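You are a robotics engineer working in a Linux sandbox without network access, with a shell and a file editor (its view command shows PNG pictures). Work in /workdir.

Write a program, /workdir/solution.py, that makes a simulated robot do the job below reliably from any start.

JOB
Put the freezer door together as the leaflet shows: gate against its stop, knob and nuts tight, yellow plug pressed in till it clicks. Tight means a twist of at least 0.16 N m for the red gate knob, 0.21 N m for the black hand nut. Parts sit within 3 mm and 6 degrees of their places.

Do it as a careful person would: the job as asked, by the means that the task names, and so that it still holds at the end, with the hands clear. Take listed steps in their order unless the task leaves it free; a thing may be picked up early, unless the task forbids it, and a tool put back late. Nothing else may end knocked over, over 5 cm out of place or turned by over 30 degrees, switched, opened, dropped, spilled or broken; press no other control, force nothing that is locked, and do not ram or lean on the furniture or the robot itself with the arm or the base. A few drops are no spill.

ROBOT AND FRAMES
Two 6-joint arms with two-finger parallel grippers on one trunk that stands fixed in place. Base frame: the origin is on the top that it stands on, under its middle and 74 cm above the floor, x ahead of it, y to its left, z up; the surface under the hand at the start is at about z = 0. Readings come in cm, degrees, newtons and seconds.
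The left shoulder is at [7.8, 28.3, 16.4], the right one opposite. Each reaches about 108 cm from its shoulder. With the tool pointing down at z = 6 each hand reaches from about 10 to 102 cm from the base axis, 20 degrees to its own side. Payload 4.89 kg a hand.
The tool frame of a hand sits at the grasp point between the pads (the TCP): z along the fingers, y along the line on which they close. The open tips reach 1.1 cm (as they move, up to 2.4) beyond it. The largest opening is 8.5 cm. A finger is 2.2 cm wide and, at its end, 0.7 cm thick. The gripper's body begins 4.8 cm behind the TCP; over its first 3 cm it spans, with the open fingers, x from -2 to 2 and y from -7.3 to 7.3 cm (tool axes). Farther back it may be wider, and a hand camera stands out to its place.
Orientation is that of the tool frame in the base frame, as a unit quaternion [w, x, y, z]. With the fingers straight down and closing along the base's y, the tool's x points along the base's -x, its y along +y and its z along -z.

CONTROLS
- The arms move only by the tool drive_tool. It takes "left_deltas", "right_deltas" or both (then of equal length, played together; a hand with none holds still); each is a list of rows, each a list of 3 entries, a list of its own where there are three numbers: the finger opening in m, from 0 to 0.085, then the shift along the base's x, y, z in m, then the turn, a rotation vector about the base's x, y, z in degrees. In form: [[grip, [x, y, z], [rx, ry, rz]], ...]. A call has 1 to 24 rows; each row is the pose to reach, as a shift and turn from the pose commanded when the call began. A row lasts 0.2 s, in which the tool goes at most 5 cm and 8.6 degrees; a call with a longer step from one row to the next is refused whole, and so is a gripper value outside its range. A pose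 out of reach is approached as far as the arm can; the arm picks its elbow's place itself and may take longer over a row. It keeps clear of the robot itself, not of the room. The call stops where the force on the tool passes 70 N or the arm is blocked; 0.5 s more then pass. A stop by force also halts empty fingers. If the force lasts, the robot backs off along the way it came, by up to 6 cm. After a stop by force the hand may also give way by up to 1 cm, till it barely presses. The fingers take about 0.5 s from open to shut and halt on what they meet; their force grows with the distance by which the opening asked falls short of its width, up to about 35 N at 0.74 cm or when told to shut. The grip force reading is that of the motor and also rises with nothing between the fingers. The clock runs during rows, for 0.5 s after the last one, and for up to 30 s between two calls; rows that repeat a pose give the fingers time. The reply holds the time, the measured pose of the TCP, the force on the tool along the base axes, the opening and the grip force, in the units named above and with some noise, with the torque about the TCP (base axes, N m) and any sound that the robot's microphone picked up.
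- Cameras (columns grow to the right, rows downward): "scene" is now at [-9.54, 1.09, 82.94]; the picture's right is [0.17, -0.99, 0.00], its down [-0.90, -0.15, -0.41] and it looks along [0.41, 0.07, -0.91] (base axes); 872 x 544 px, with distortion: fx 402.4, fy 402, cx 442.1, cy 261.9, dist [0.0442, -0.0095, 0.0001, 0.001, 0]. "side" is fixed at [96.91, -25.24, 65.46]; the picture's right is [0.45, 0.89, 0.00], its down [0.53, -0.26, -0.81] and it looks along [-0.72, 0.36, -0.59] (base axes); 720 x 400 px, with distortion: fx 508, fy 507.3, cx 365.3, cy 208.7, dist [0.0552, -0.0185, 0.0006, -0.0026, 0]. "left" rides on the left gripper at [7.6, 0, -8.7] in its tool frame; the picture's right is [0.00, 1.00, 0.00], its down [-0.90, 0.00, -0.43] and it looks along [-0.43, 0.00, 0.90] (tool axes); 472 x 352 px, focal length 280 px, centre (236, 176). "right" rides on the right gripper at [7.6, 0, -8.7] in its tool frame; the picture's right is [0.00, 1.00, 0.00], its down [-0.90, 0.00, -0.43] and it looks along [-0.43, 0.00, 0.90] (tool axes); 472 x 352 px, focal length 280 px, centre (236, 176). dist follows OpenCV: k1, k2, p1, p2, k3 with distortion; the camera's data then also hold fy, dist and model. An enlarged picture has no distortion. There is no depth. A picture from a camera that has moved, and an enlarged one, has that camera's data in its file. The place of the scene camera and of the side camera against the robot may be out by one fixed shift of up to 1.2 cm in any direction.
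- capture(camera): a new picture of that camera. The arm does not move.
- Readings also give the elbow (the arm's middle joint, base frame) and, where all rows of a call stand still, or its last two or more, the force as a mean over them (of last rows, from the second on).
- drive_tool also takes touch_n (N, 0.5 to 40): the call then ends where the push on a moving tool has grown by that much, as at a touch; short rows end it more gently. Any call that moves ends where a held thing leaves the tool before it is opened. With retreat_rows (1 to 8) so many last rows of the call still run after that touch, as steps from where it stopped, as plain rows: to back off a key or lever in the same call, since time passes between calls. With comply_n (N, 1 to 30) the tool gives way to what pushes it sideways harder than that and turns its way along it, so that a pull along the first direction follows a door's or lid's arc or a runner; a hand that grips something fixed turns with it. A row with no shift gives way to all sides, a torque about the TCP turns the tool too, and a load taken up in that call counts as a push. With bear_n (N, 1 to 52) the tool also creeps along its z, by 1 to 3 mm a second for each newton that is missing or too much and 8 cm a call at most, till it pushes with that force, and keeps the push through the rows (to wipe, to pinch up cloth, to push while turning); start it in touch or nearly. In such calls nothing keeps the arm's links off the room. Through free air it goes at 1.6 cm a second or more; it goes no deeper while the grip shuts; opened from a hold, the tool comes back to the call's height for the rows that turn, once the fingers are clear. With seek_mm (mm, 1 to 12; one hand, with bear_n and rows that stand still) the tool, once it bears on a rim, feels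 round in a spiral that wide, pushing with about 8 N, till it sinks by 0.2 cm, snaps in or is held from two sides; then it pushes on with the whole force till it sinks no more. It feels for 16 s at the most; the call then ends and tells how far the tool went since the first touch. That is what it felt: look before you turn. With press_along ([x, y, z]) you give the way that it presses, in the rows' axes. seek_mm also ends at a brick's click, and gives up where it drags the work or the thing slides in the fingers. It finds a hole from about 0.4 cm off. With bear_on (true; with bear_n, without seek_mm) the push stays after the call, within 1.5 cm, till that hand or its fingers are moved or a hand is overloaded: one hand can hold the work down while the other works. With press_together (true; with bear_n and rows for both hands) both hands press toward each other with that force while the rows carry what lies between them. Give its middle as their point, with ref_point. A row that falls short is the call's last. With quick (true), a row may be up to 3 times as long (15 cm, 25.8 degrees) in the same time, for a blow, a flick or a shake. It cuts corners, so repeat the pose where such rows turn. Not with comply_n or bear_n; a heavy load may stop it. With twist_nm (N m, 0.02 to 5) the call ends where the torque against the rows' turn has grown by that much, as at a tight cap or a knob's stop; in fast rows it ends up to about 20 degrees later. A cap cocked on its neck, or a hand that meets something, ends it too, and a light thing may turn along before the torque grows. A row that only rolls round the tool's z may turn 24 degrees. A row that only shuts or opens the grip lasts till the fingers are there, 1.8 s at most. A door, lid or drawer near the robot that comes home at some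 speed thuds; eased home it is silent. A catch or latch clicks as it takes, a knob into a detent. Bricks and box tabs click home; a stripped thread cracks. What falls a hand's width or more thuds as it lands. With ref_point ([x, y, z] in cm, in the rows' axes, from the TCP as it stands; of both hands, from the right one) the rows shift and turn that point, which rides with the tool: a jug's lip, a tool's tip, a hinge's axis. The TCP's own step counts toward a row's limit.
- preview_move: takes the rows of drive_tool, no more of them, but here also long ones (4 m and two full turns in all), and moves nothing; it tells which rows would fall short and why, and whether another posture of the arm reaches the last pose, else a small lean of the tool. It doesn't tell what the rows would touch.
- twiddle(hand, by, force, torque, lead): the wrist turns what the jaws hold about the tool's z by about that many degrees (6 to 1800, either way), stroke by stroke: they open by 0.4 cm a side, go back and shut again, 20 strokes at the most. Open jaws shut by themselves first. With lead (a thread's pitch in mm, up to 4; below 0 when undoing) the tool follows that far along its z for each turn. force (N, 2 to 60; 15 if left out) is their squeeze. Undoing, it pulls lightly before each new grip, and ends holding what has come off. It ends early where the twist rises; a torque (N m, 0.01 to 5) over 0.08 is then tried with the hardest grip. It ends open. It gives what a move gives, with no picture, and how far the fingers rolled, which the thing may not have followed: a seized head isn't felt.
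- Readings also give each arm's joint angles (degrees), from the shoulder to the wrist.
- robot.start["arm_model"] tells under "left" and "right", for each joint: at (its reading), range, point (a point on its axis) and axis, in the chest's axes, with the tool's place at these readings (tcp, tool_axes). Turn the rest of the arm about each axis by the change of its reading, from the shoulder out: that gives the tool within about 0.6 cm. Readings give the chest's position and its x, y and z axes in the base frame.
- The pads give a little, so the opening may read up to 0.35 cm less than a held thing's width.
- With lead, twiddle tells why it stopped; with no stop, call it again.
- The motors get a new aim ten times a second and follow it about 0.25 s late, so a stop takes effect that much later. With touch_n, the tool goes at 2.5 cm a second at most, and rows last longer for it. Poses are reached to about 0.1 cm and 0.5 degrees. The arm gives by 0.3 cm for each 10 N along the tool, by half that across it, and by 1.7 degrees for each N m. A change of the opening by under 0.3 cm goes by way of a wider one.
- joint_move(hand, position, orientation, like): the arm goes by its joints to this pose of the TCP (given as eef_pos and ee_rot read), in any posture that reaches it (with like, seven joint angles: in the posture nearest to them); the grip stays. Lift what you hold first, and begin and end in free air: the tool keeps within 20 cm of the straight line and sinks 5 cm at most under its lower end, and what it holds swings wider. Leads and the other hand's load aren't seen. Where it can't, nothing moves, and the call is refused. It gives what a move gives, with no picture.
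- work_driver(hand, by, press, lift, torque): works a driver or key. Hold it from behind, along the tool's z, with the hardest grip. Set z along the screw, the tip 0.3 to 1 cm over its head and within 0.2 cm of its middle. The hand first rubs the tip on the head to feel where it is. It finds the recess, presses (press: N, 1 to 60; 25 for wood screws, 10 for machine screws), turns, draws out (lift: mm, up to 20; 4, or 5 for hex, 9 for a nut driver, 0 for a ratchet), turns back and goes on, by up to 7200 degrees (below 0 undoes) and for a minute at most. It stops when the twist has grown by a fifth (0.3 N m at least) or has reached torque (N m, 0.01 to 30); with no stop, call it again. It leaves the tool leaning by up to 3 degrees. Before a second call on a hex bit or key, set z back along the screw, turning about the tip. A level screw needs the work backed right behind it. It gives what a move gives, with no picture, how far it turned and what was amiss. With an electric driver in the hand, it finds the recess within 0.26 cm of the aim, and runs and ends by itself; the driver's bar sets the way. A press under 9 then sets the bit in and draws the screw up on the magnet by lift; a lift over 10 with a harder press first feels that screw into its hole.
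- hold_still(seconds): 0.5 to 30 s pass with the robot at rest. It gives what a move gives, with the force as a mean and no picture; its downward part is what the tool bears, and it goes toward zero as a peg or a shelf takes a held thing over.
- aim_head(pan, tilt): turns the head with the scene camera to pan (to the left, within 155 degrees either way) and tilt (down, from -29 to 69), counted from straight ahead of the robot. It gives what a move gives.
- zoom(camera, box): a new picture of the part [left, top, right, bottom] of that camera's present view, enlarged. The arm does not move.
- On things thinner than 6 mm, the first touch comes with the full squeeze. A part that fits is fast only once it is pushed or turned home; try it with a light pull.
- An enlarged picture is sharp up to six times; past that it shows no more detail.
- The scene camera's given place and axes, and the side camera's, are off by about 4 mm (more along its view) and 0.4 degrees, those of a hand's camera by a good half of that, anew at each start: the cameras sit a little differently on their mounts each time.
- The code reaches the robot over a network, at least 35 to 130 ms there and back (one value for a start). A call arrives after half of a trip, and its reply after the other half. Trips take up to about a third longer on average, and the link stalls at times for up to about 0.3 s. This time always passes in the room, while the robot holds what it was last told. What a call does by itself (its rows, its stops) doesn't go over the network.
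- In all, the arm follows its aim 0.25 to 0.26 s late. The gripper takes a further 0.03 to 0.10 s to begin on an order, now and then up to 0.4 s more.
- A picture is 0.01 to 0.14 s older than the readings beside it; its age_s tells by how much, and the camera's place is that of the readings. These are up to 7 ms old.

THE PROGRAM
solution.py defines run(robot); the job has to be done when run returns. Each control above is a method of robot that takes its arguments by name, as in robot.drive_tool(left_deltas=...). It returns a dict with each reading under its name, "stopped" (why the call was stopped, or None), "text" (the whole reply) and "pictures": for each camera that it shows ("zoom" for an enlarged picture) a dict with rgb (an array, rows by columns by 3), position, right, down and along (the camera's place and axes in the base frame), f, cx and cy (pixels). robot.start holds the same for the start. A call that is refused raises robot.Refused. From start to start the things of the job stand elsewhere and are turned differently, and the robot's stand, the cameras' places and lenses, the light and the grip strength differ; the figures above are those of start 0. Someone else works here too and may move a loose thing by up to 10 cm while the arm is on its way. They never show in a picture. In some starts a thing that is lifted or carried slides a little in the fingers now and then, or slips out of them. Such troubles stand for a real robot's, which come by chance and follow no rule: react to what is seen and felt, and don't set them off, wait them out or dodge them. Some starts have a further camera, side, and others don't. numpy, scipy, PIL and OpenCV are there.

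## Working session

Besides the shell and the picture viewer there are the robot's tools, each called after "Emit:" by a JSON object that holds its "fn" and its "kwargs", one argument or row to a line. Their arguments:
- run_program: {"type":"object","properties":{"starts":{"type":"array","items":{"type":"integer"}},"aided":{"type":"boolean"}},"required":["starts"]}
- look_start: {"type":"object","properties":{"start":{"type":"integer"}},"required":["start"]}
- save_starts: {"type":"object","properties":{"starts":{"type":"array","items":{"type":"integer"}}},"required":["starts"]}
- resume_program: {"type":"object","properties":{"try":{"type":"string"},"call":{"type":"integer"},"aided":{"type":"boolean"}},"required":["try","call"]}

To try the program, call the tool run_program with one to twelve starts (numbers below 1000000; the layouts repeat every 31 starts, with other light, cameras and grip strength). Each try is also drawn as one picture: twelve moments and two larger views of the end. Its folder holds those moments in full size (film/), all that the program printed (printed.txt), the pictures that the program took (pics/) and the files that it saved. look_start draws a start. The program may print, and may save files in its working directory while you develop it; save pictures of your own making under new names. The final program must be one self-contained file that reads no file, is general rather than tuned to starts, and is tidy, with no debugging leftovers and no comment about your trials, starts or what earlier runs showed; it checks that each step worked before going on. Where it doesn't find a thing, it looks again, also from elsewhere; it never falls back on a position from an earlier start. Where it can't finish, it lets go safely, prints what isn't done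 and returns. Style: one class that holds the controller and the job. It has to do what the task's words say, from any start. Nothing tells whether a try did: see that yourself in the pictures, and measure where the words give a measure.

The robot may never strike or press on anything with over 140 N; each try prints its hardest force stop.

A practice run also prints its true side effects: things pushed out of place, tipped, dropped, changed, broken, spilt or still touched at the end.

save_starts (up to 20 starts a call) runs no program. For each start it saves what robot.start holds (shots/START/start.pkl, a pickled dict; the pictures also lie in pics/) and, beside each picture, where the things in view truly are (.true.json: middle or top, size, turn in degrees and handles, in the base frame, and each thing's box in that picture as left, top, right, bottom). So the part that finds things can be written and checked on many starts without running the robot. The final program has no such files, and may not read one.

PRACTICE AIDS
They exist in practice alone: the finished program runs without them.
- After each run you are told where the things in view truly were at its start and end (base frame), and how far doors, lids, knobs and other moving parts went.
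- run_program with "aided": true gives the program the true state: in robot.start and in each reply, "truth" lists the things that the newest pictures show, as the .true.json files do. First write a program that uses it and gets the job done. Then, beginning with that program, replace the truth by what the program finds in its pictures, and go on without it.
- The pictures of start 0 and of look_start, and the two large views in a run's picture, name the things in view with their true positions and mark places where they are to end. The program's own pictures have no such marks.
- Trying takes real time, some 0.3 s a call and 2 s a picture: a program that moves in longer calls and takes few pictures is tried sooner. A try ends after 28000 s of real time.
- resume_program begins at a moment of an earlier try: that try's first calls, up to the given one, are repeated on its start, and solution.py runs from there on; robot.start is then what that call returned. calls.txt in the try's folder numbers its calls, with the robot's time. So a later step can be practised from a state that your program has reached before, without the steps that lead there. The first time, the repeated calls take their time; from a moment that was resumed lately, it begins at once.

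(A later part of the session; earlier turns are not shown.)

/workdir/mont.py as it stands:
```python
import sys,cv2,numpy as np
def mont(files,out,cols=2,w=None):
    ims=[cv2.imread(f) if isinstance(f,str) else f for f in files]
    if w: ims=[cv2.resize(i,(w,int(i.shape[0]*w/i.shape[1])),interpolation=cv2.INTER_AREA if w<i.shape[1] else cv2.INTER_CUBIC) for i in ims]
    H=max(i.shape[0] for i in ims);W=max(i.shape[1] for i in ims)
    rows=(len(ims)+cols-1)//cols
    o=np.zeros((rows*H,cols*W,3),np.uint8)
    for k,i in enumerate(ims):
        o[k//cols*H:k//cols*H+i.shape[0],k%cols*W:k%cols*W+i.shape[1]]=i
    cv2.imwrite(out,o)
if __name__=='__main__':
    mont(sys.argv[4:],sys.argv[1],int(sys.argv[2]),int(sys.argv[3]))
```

View /tmp/a.png

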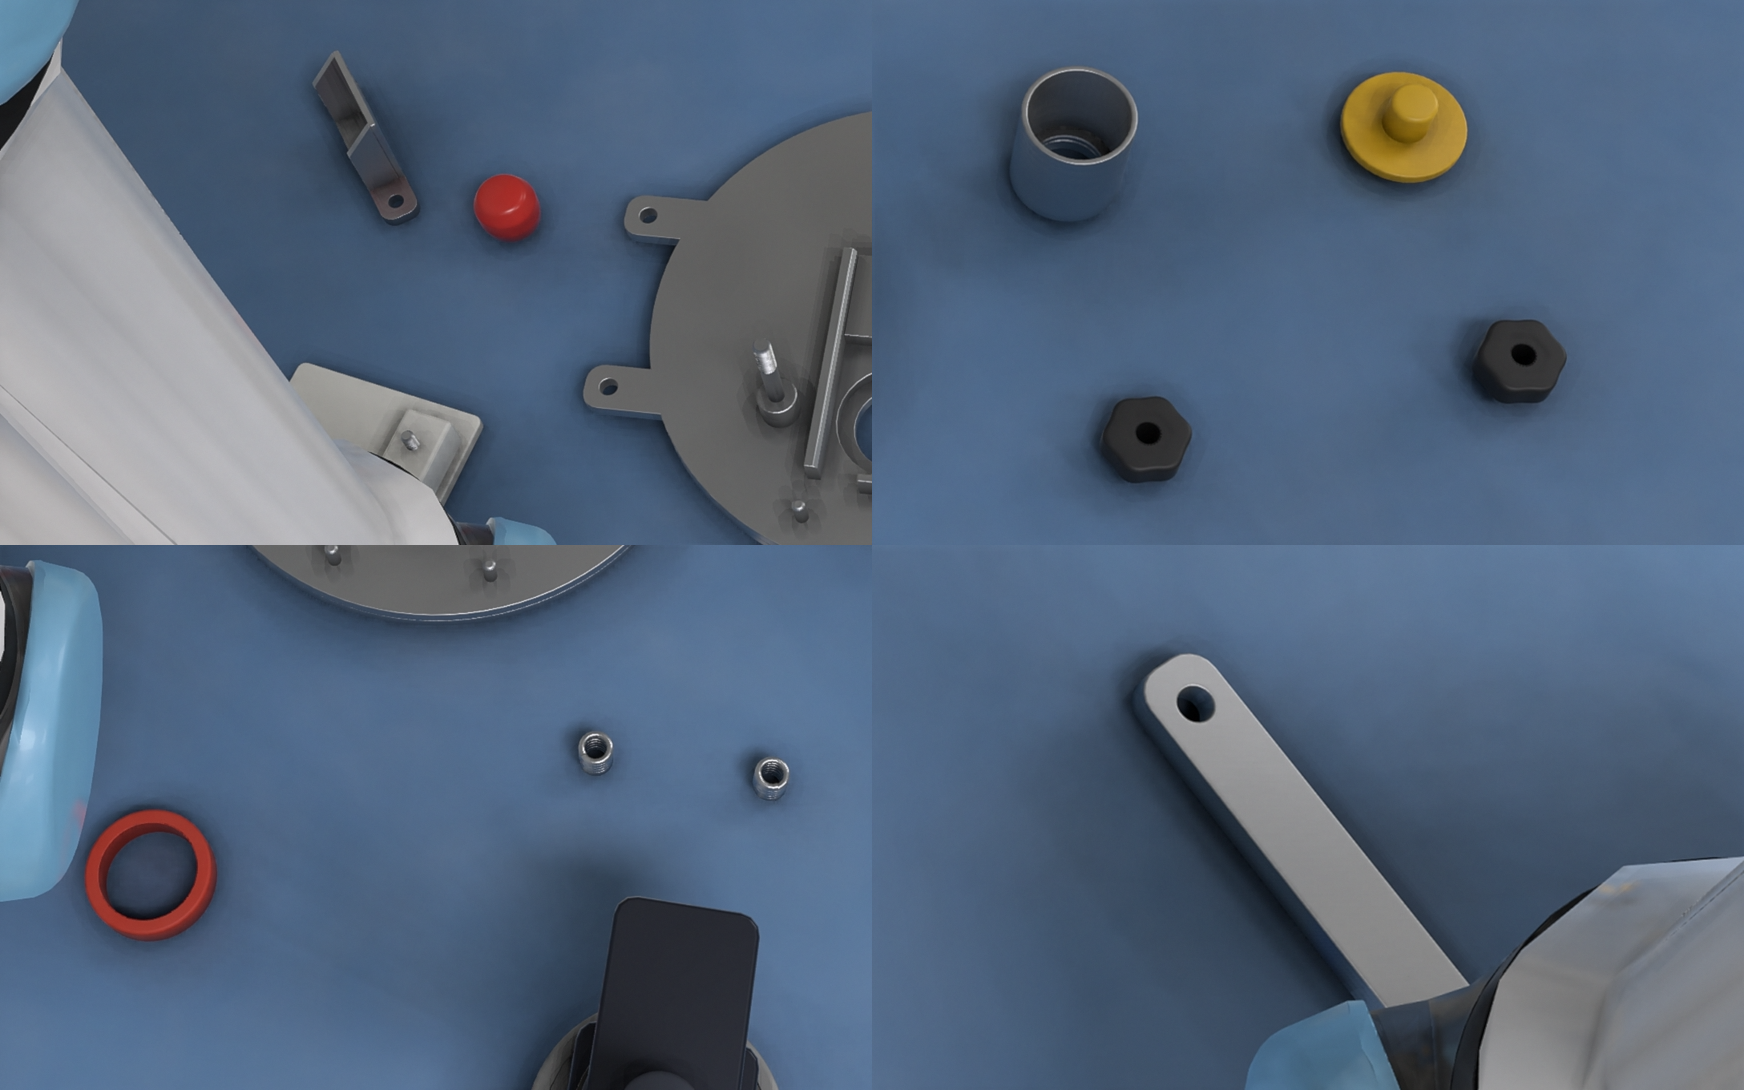

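View /tmp/b.png

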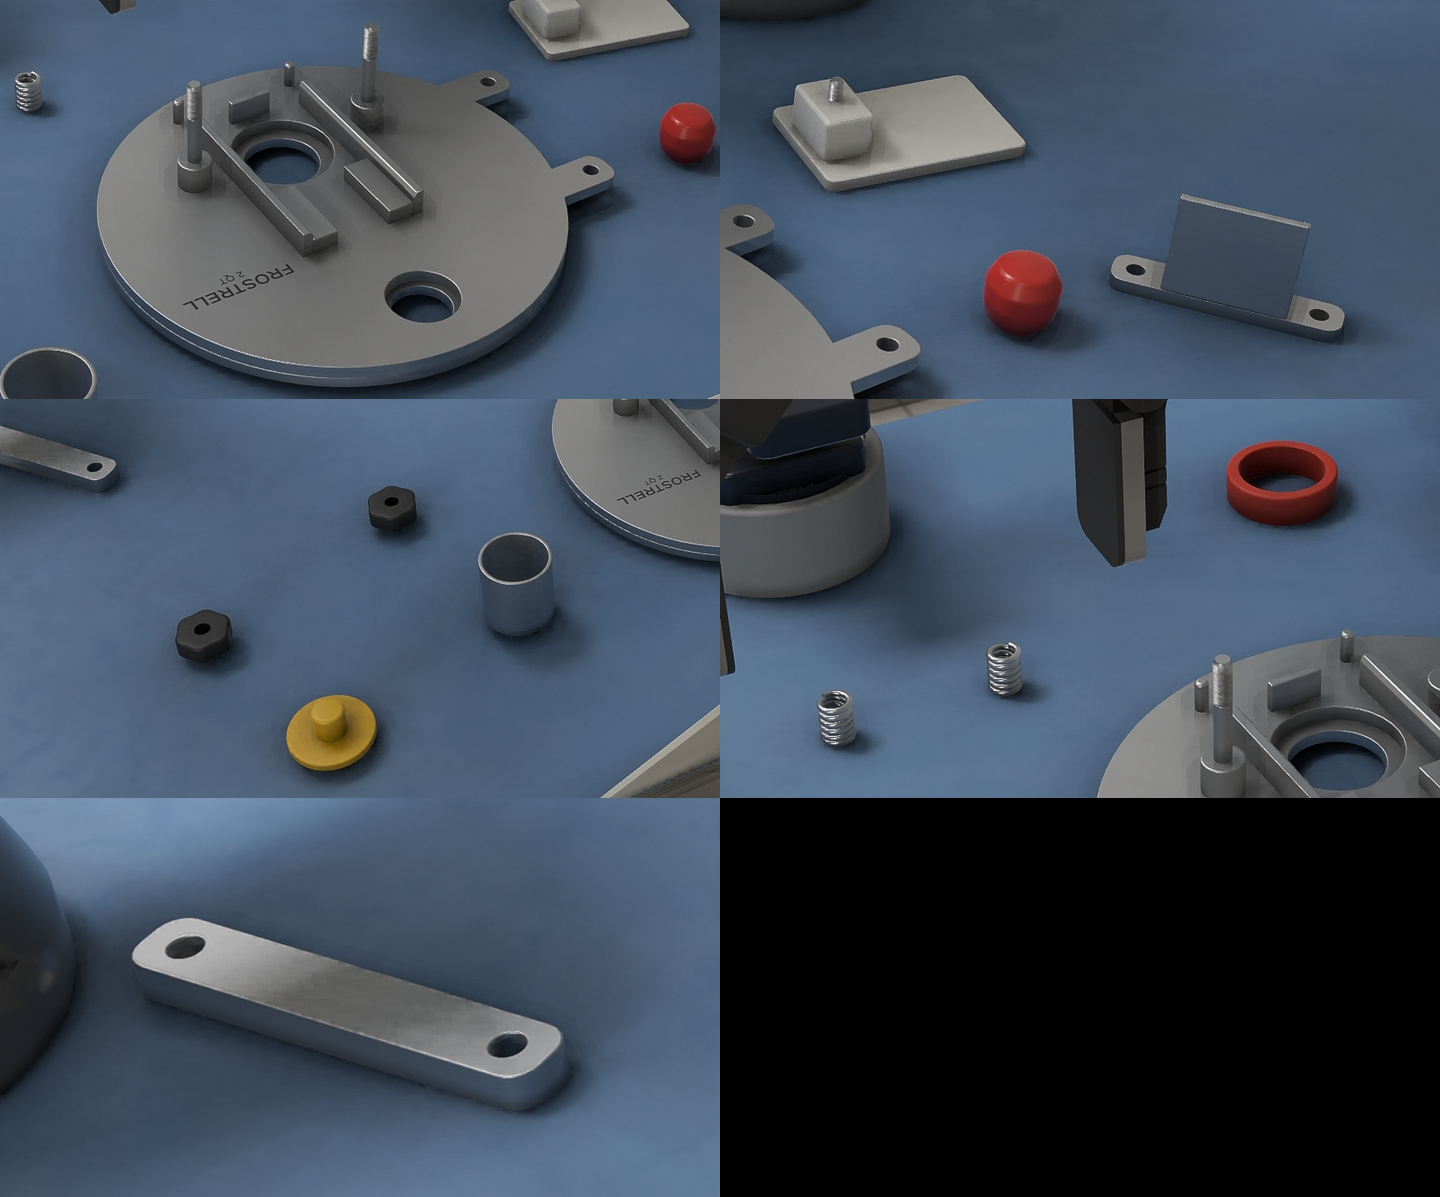

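View /tmp/c.png

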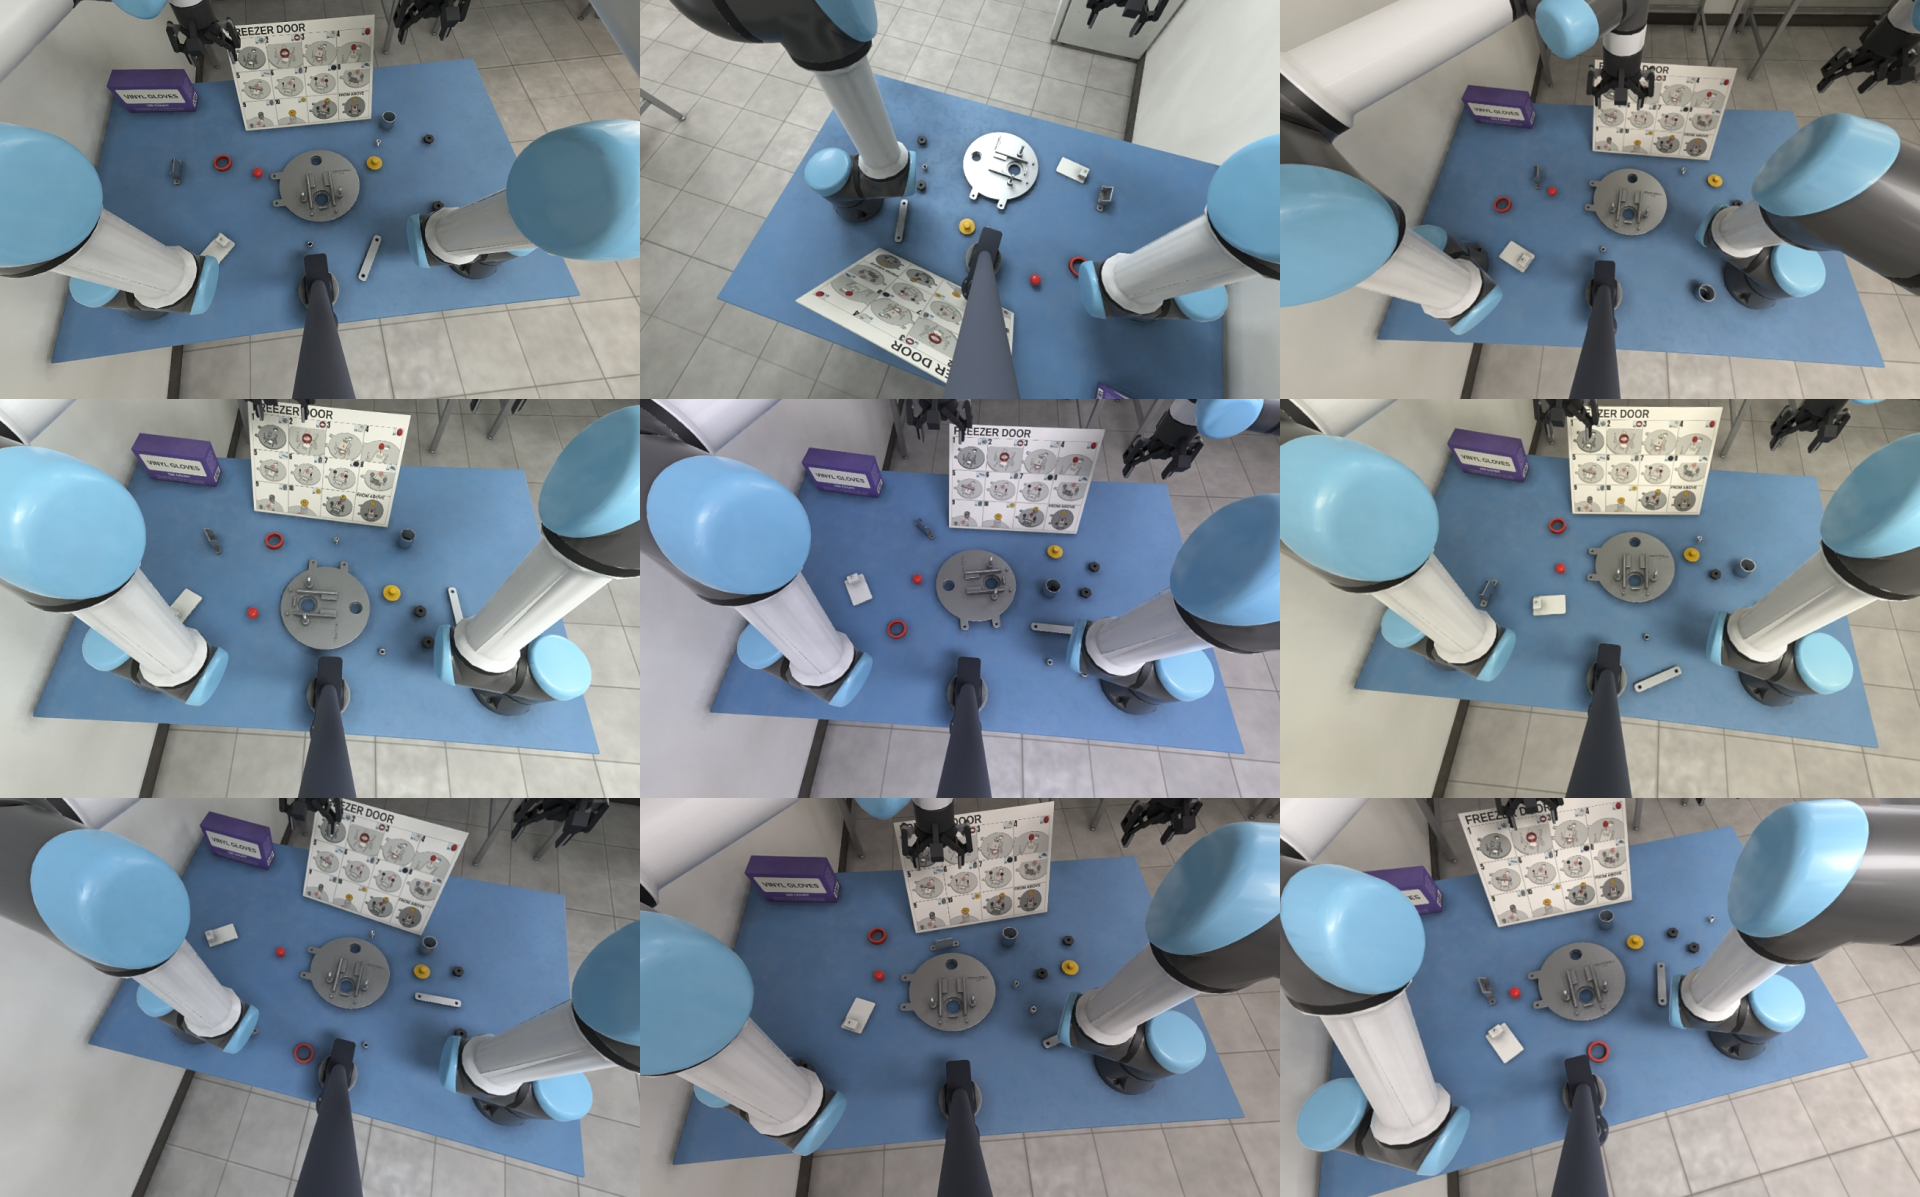

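Emit:
{"fn": "save_starts", "kwargs": {
  "starts": [12,13,14,15,16,17,18,19,20]
}}

```text
shots/12: start.pkl, pics/000_scene.true.json, pics/000_right.true.json, pics/000_left.true.json, pics/000_side.true.json
shots/13: start.pkl, pics/000_scene.true.json, pics/000_right.true.json, pics/000_left.true.json, pics/000_side.true.json
shots/14: start.pkl, pics/000_scene.true.json, pics/000_right.true.json, pics/000_left.true.json, pics/000_side.true.json
shots/15: start.pkl, pics/000_scene.true.json, pics/000_right.true.json, pics/000_left.true.json, pics/000_side.true.json
shots/16: start.pkl, pics/000_scene.true.json, pics/000_right.true.json, pics/000_left.true.json, pics/000_side.true.json
shots/17: start.pkl, pics/000_scene.true.json, pics/000_right.true.json, pics/000_left.true.json, pics/000_side.true.json
shots/18: start.pkl, pics/000_scene.true.json, pics/000_right.true.json, pics/000_left.true.json, pics/000_side.true.json
shots/19: start.pkl, pics/000_scene.true.json, pics/000_right.true.json, pics/000_left.true.json, pics/000_side.true.json
shots/20: start.pkl, pics/000_scene.true.json, pics/000_right.true.json, pics/000_left.true.json, pics/000_side.true.json
```

```bash
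cd /workdir; cat > truth.py <<'E'
import json,glob,pickle
def truth(s):
    T={}
    for f in sorted(glob.glob(f'/workdir/shots/{s}/pics/*.true.json')):
        for t in json.load(open(f))['things']:
            T[(t['name'],tuple(t['centre']))]=t
    return list(T.values())
if __name__=='__main__':
  import collections
  sz=collections.defaultdict(set)
  for s in range(21):
    st=pickle.load(open(f'shots/{s}/start.pkl','rb'))
    print(s,list(st['pictures']),st['left_eef_pos'],st['right_eef_pos'],st['head pan, tilt'],st['chest position'],st['pictures']['scene']['position'], st['arm_model']['left']['point'][0],st['arm_model']['right']['point'][0])
    print('   ','; '.join(f"{t['name'].split()[-1]} {t['centre'][0]:.0f},{t['centre'][1]:.0f},{t['yaw']:.0f}" for t in sorted(truth(s),key=lambda t:t['name'])))
    for t in truth(s): sz[t['name']].add((tuple(t['size']),tuple(t['foot_top_z']),t['tilt']))
  for k in sz: print(k,sz[k])
E
python3 truth.py
```

```text
0 ['scene', 'right', 'left', 'side'] [57.31, 35.18, 28.75] [54.87, -11.72, 35.13] [9.6, 65.5] [-0.0, 0.01, 16.4] [-9.54  1.09 82.94] [6.0, 42.0, 0.0] [6.0, -42.0, 0.0]
    nut 29,-8,-106; nut 35,-22,70; leaflet 64,14,-90; spring 16,-3,-152; spring 15,5,130; carton 68,61,-95; bar 13,-28,-139; knob 36,35,-7; seal 7,22,-99; plate 32,16,-87; chute 38,43,39; neck 40,-4,56; gate 23,38,171; plug 44,-17,-42
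1 ['scene', 'right', 'left', 'side'] [52.71, 19.19, 29.7] [47.86, -29.25, 35.26] [-6.9, 65.6] [0.0, 0.02, 16.39] [-9.5  -0.78 82.94] [6.0, 42.0, 0.0] [6.0, -42.0, 0.0]
    nut 19,-37,-51; nut 43,-40,-87; leaflet 63,-2,-90; spring 12,1,95; spring 43,-24,-105; carton 68,46,-95; bar 7,-15,-31; knob 36,15,-125; seal 42,26,-80; plate 30,-2,-89; chute 40,39,0; neck 50,-28,166; gate 14,27,-132; plug 36,-21,52
2 ['scene', 'right', 'left', 'side'] [61.87, 50.63, 26.34] [54.89, -11.51, 35.13] [18.2, 69.6] [-0.02, -0.01, 16.4] [-10.35   1.85  82.5 ] [6.0, 42.0, 0.0] [6.0, -42.0, 0.0]
    nut 31,31,-150; nut 16,25,-6; spring 9,1,133; spring 22,26,-176; bar 4,27,-166; knob -0,-15,-63; seal 7,-26,-17; plate 30,4,-2; chute 30,-29,-2; neck 25,43,53; gate 37,-19,169; plug 8,7,-165
3 ['scene', 'right', 'left', 'side'] [38.81, -1.74, 34.63] [45.1, -53.77, 35.21] [2.6, 63.2] [0.01, 0.0, 16.41] [-9.12  0.31 83.21] [6.0, 42.0, 0.0] [6.0, -42.0, 0.0]
    nut 23,-44,121; nut 30,-42,95; leaflet 58,-15,-93; spring 42,-26,-110; spring 13,1,-107; bar 16,-35,-102; knob 32,19,-51; seal 26,34,86; plate 30,-6,-95; chute 37,24,7; neck 2,-28,-53; gate 10,27,152; plug 38,-36,-82
4 ['scene', 'right', 'left', 'side'] [54.49, 13.42, 33.93] [63.48, -34.88, 30.8] [3.8, 65.3] [-0.0, 0.01, 16.41] [-9.43  0.44 82.97] [6.0, 42.0, 0.0] [6.0, -42.0, 0.0]
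    nut 15,-25,-172; nut 23,-23,-96; leaflet 62,5,-95; spring 11,-13,-143; spring 45,0,42; bar 24,-33,6; knob 20,21,-123; seal 44,19,-100; plate 24,2,179; chute 42,37,-149; neck 45,-20,-42; gate 21,41,63; plug 28,-16,68
5 ['scene', 'right', 'left', 'side'] [55.16, 10.18, 32.14] [52.51, -40.46, 26.56] [3.9, 64.9] [0.0, -0.02, 16.39] [-9.37  0.45 83.01] [6.0, 42.0, 0.0] [6.0, -42.0, 0.0]
    nut 31,-33,99; nut 40,-36,-97; leaflet 62,-11,-90; spring 10,-21,117; spring 7,-30,24; bar 19,-23,-92; knob 32,17,-94; seal 16,21,-50; plate 30,-1,9; chute 51,18,-133; neck 31,-23,140; gate 28,35,-59; plug 45,-25,-140
6 ['scene', 'right', 'left', 'side'] [54.02, 15.11, 29.31] [58.72, -40.61, 26.27] [5.8, 66.3] [0.0, 0.01, 16.4] [-9.59  0.65 82.85] [6.0, 42.0, 0.0] [6.0, -42.0, 0.0]
    nut 25,-42,64; nut 34,-29,150; leaflet 64,-3,-85; spring 46,-25,-126; spring 12,-10,77; carton 68,46,-95; bar 2,-13,118; knob 31,17,49; seal 46,21,86; plate 34,-4,-86; chute 21,37,-10; neck 36,-37,171; gate 19,19,10; plug 40,-22,-10
7 ['scene', 'right', 'left', 'side'] [52.45, 19.88, 30.06] [56.47, -30.84, 33.56] [13.7, 67.8] [-0.02, -0.0, 16.38] [-9.96  1.47 82.69] [6.0, 42.0, 0.0] [6.0, -42.0, 0.0]
    nut 19,-31,37; nut 38,-28,-55; leaflet 62,3,-99; spring 10,-6,-71; spring 46,-1,-132; carton 68,51,-95; bar 28,-24,92; knob 32,26,-141; seal 3,10,48; plate 31,4,-89; chute 4,28,134; neck 44,-18,-66; gate 34,46,37; plug 36,-18,-75
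8 ['scene', 'right', 'left', 'side'] [47.46, 1.24, 29.2] [52.66, -47.78, 27.51] [-4.5, 64.6] [0.02, 0.0, 16.41] [-9.33 -0.53 83.05] [6.0, 42.0, 0.0] [6.0, -42.0, 0.0]
    nut 33,-26,-31; nut 43,-35,-72; leaflet 62,-9,-83; spring 30,-18,107; spring 22,-21,2; bar 14,-28,110; knob 35,21,-33; seal 49,22,-92; plate 29,1,-91; chute 45,2,-81; neck 45,-18,-84; gate 24,26,67; plug 34,-34,-134
9 ['scene', 'right', 'left', 'side'] [60.29, -2.9, 28.08] [52.75, -45.17, 32.0] [-14.3, 65.4] [0.0, 0.0, 16.42] [-9.63 -1.63 82.96] [6.0, 42.0, 0.0] [6.0, -42.0, 0.0]
    nut 39,-36,-66; nut 32,-40,18; leaflet 64,-6,-90; spring 40,-49,14; spring 24,-38,84; bar 24,-27,164; knob 30,12,-89; seal 9,-6,-145; plate 30,-5,-90; chute 33,20,-170; neck 47,-17,-148; gate 18,17,-65; plug 38,-24,-39
10 ['scene', 'right', 'left', 'side'] [54.02, 15.14, 33.99] [55.97, -26.37, 31.14] [6.5, 63.2] [-0.0, -0.01, 16.4] [-9.15  0.78 83.21] [6.0, 42.0, 0.0] [6.0, -42.0, 0.0]
    nut 24,-20,75; nut 36,-40,84; leaflet 65,2,-88; spring 38,-30,42; spring 35,-26,-178; bar 8,-16,95; knob 29,29,-158; seal 13,11,144; plate 37,5,83; chute 17,30,51; neck 14,-2,-127; gate 40,32,-176; plug 47,-20,123
11 ['scene', 'right', 'left', 'side'] [47.08, -6.13, 26.56] [36.28, -49.89, 30.2] [-14.2, 66.4] [0.0, -0.01, 16.4] [-9.77 -1.57 82.84] [6.0, 42.0, 0.0] [6.0, -42.0, 0.0]
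    nut 32,-26,-17; nut 43,-46,103; leaflet 63,-10,-85; spring 13,-29,162; spring 28,-25,156; bar 5,-16,-135; knob 25,17,152; seal 45,16,36; plate 26,-6,180; chute 15,17,59; neck 27,-50,168; gate 20,30,159; plug 44,-26,84
12 ['scene', 'right', 'left', 'side'] [55.94, -4.33, 32.48] [43.46, -49.86, 32.75] [-12.2, 64.3] [-0.01, 0.0, 16.41] [-9.43 -1.42 83.08] [6.0, 42.0, 0.0] [6.0, -42.0, 0.0]
    nut 25,-29,176; nut 34,-46,164; leaflet 58,-4,-85; spring 13,-21,80; spring 10,3,34; bar 3,-21,2; knob 40,14,-99; seal 20,14,-87; plate 29,-6,-90; chute 35,26,79; neck 33,-36,95; gate 3,19,59; plug 38,-29,-102
13 ['scene', 'right', 'left', 'side'] [62.44, 6.43, 29.52] [43.95, -48.5, 34.58] [-12.5, 65.2] [-0.0, -0.0, 16.39] [-9.56 -1.43 82.97] [6.0, 42.0, 0.0] [6.0, -42.0, 0.0]
    nut 28,-40,-67; nut 25,-34,129; leaflet 58,1,-83; spring 27,-24,-46; spring 18,-26,-61; carton 63,41,-95; bar 10,-28,122; knob 23,16,66; seal 22,36,157; plate 28,-5,93; chute 28,26,103; neck 19,-47,52; gate 9,22,100; plug 48,-34,135
14 ['scene', 'right', 'left', 'side'] [47.24, -4.65, 26.88] [31.01, -75.54, 34.51] [-11.7, 65.6] [0.0, -0.0, 16.39] [-9.59 -1.33 82.93] [6.0, 42.0, 0.0] [6.0, -42.0, 0.0]
    nut 26,-46,-158; nut 44,-44,-91; leaflet 64,-18,-90; spring 22,-38,-124; spring 33,-38,-98; bar 24,-30,147; knob 22,11,-98; seal 10,-2,90; plate 33,-6,-85; chute 16,16,-5; neck 39,-35,-5; gate 29,28,-102; plug 34,-27,177
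15 ['scene', 'right', 'left', 'side'] [60.02, 20.26, 29.24] [56.67, -40.82, 29.24] [1.8, 58.4] [0.01, -0.0, 16.39] [-8.47  0.23 83.81] [6.0, 42.0, 0.0] [6.0, -42.0, 0.0]
    nut 11,-30,90; nut 26,-36,143; leaflet 62,0,-88; spring 9,6,-146; spring 45,7,72; carton 68,51,-95; bar 30,-21,54; knob 38,27,-158; seal 11,22,168; plate 30,5,-90; chute 46,26,8; neck 11,-8,42; gate 27,26,-67; plug 43,-28,-90
16 ['scene', 'right', 'left', 'side'] [57.34, 45.52, 28.12] [60.67, -11.55, 27.9] [13.8, 64.5] [-0.01, 0.01, 16.4] [-9.5   1.6  83.05] [6.0, 42.0, 0.0] [6.0, -42.0, 0.0]
    nut 25,-14,10; nut 37,-16,-92; leaflet 60,16,-89; spring 36,-26,-137; spring 28,-8,-71; carton 68,56,-95; bar 49,-20,-97; knob 21,29,-117; seal 42,34,-121; plate 29,11,-97; chute 33,50,-156; neck 22,-29,26; gate 20,38,-107; plug 40,-9,137
17 ['scene', 'right', 'left', 'side'] [54.14, 14.78, 34.24] [57.94, -42.19, 26.96] [3.4, 63.4] [0.01, 0.01, 16.38] [-9.14  0.41 83.19] [6.0, 42.0, 0.0] [6.0, -42.0, 0.0]
    nut 31,-21,-83; nut 27,-31,-161; leaflet 63,12,-95; spring 23,-18,-168; spring 36,-36,-10; bar 9,-26,-150; knob 33,26,-21; seal 15,24,168; plate 26,3,-93; chute 43,25,-133; neck 46,-19,-90; gate 36,37,-122; plug 38,-25,-83
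18 ['scene', 'right', 'left', 'side'] [55.04, 10.89, 31.89] [55.77, -47.05, 30.27] [24.3, 68.7] [0.01, -0.01, 16.41] [-10.46   2.51  82.6 ] [6.0, 42.0, 0.0] [6.0, -42.0, 0.0]
    nut 20,-26,-79; nut 25,-23,90; leaflet 56,-8,-99; spring 35,-22,-88; spring 40,-11,-141; carton 63,46,-95; bar 4,-30,32; knob 23,14,-95; seal 14,18,-145; plate 25,-4,-90; chute 32,33,-81; neck 5,-11,146; gate 5,29,67; plug 30,-21,88
19 ['scene', 'right', 'left', 'side'] [54.12, 14.77, 28.42] [54.79, -28.49, 32.57] [-5.0, 63.2] [-0.0, -0.01, 16.41] [-9.14 -0.6  83.21] [6.0, 42.0, 0.0] [6.0, -42.0, 0.0]
    nut 18,-40,-65; nut 12,-31,27; leaflet 58,11,-84; spring 10,15,22; spring 28,-24,17; carton 63,51,-95; bar 13,-19,107; knob 19,25,-10; seal 4,25,138; plate 25,5,-90; chute 36,26,127; neck 3,-13,-73; gate 18,36,23; plug 30,-17,0
20 ['scene', 'right', 'left', 'side'] [55.36, 9.05, 34.29] [51.67, -35.99, 33.56] [0.3, 61.8] [0.01, 0.01, 16.4] [-8.930e+00  4.000e-02  8.337e+01] [6.0, 42.0, 0.0] [6.0, -42.0, 0.0]
    nut 25,-30,-57; nut 41,-33,-100; leaflet 63,-6,-91; spring 50,-1,-139; spring 12,-7,-23; bar 28,-21,35; knob 38,31,-40; seal 28,24,18; plate 29,0,-92; chute 44,19,15; neck 47,5,-177; gate 9,29,51; plug 41,-25,-110
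round steel door plate {((26.2, 23.8, 8.0), (0.0, 8.0), 0)}
red port seal {((5.3, 5.3, 1.6), (0.0, 1.6), 0)}
white slide gate {((5.8, 9.2, 3.6), (0.0, 3.6), 0)}
pressure bar {((13.2, 2.2, 1.2), (0.0, 1.2), 0)}
gate spring {((1.5, 1.4, 2.0), (0.0, 2.0), 0)}
steel chute {((8.8, 1.8, 5.0), (0.0, 5.0), 0)}
steel filler neck {((4.3, 4.3, 4.8), (0.0, 4.9), 0)}
black hand nut {((3.2, 3.2, 1.8), (0.0, 1.8), 0)}
red gate knob {((2.9, 2.9, 2.9), (0.0, 2.9), 0)}
yellow filler plug {((4.8, 4.8, 2.7), (0.0, 2.7), 0)}
door leaflet {((42.0, 19.3, 26.5), (0.0, 26.5), 0)}
glove carton {((22.0, 7.0, 12.0), (0.0, 12.0), 0)}
```

```bash
cd /workdir; python3 mont.py /tmp/c.png 3 640 shots/{10,11,12,13,14,15,16,17,18,19,20}/pics/000_scene.png; python3 mont.py /tmp/d.png 3 600 shots/{1,2,3,7,11,12,13,18,19}/pics/000_side.png; cat runs/001_start0/calls.txt | head -5; cat runs/001_start0/pics/008_zoom.json
```

```text
1 0.1 s zoom
2 0.2 s zoom
3 0.3 s zoom
4 0.4 s zoom
5 0.5 s zoom
{"position": [-9.54, 1.09, 82.94], "right": [0.1674, -0.9859, 0.0], "down": [-0.8974, -0.1524, -0.4141], "along": [0.4083, 0.0693, -0.9102], "f": 1995.7, "cx": 619.4, "cy": 380.8, "age_s": 0.096}
```

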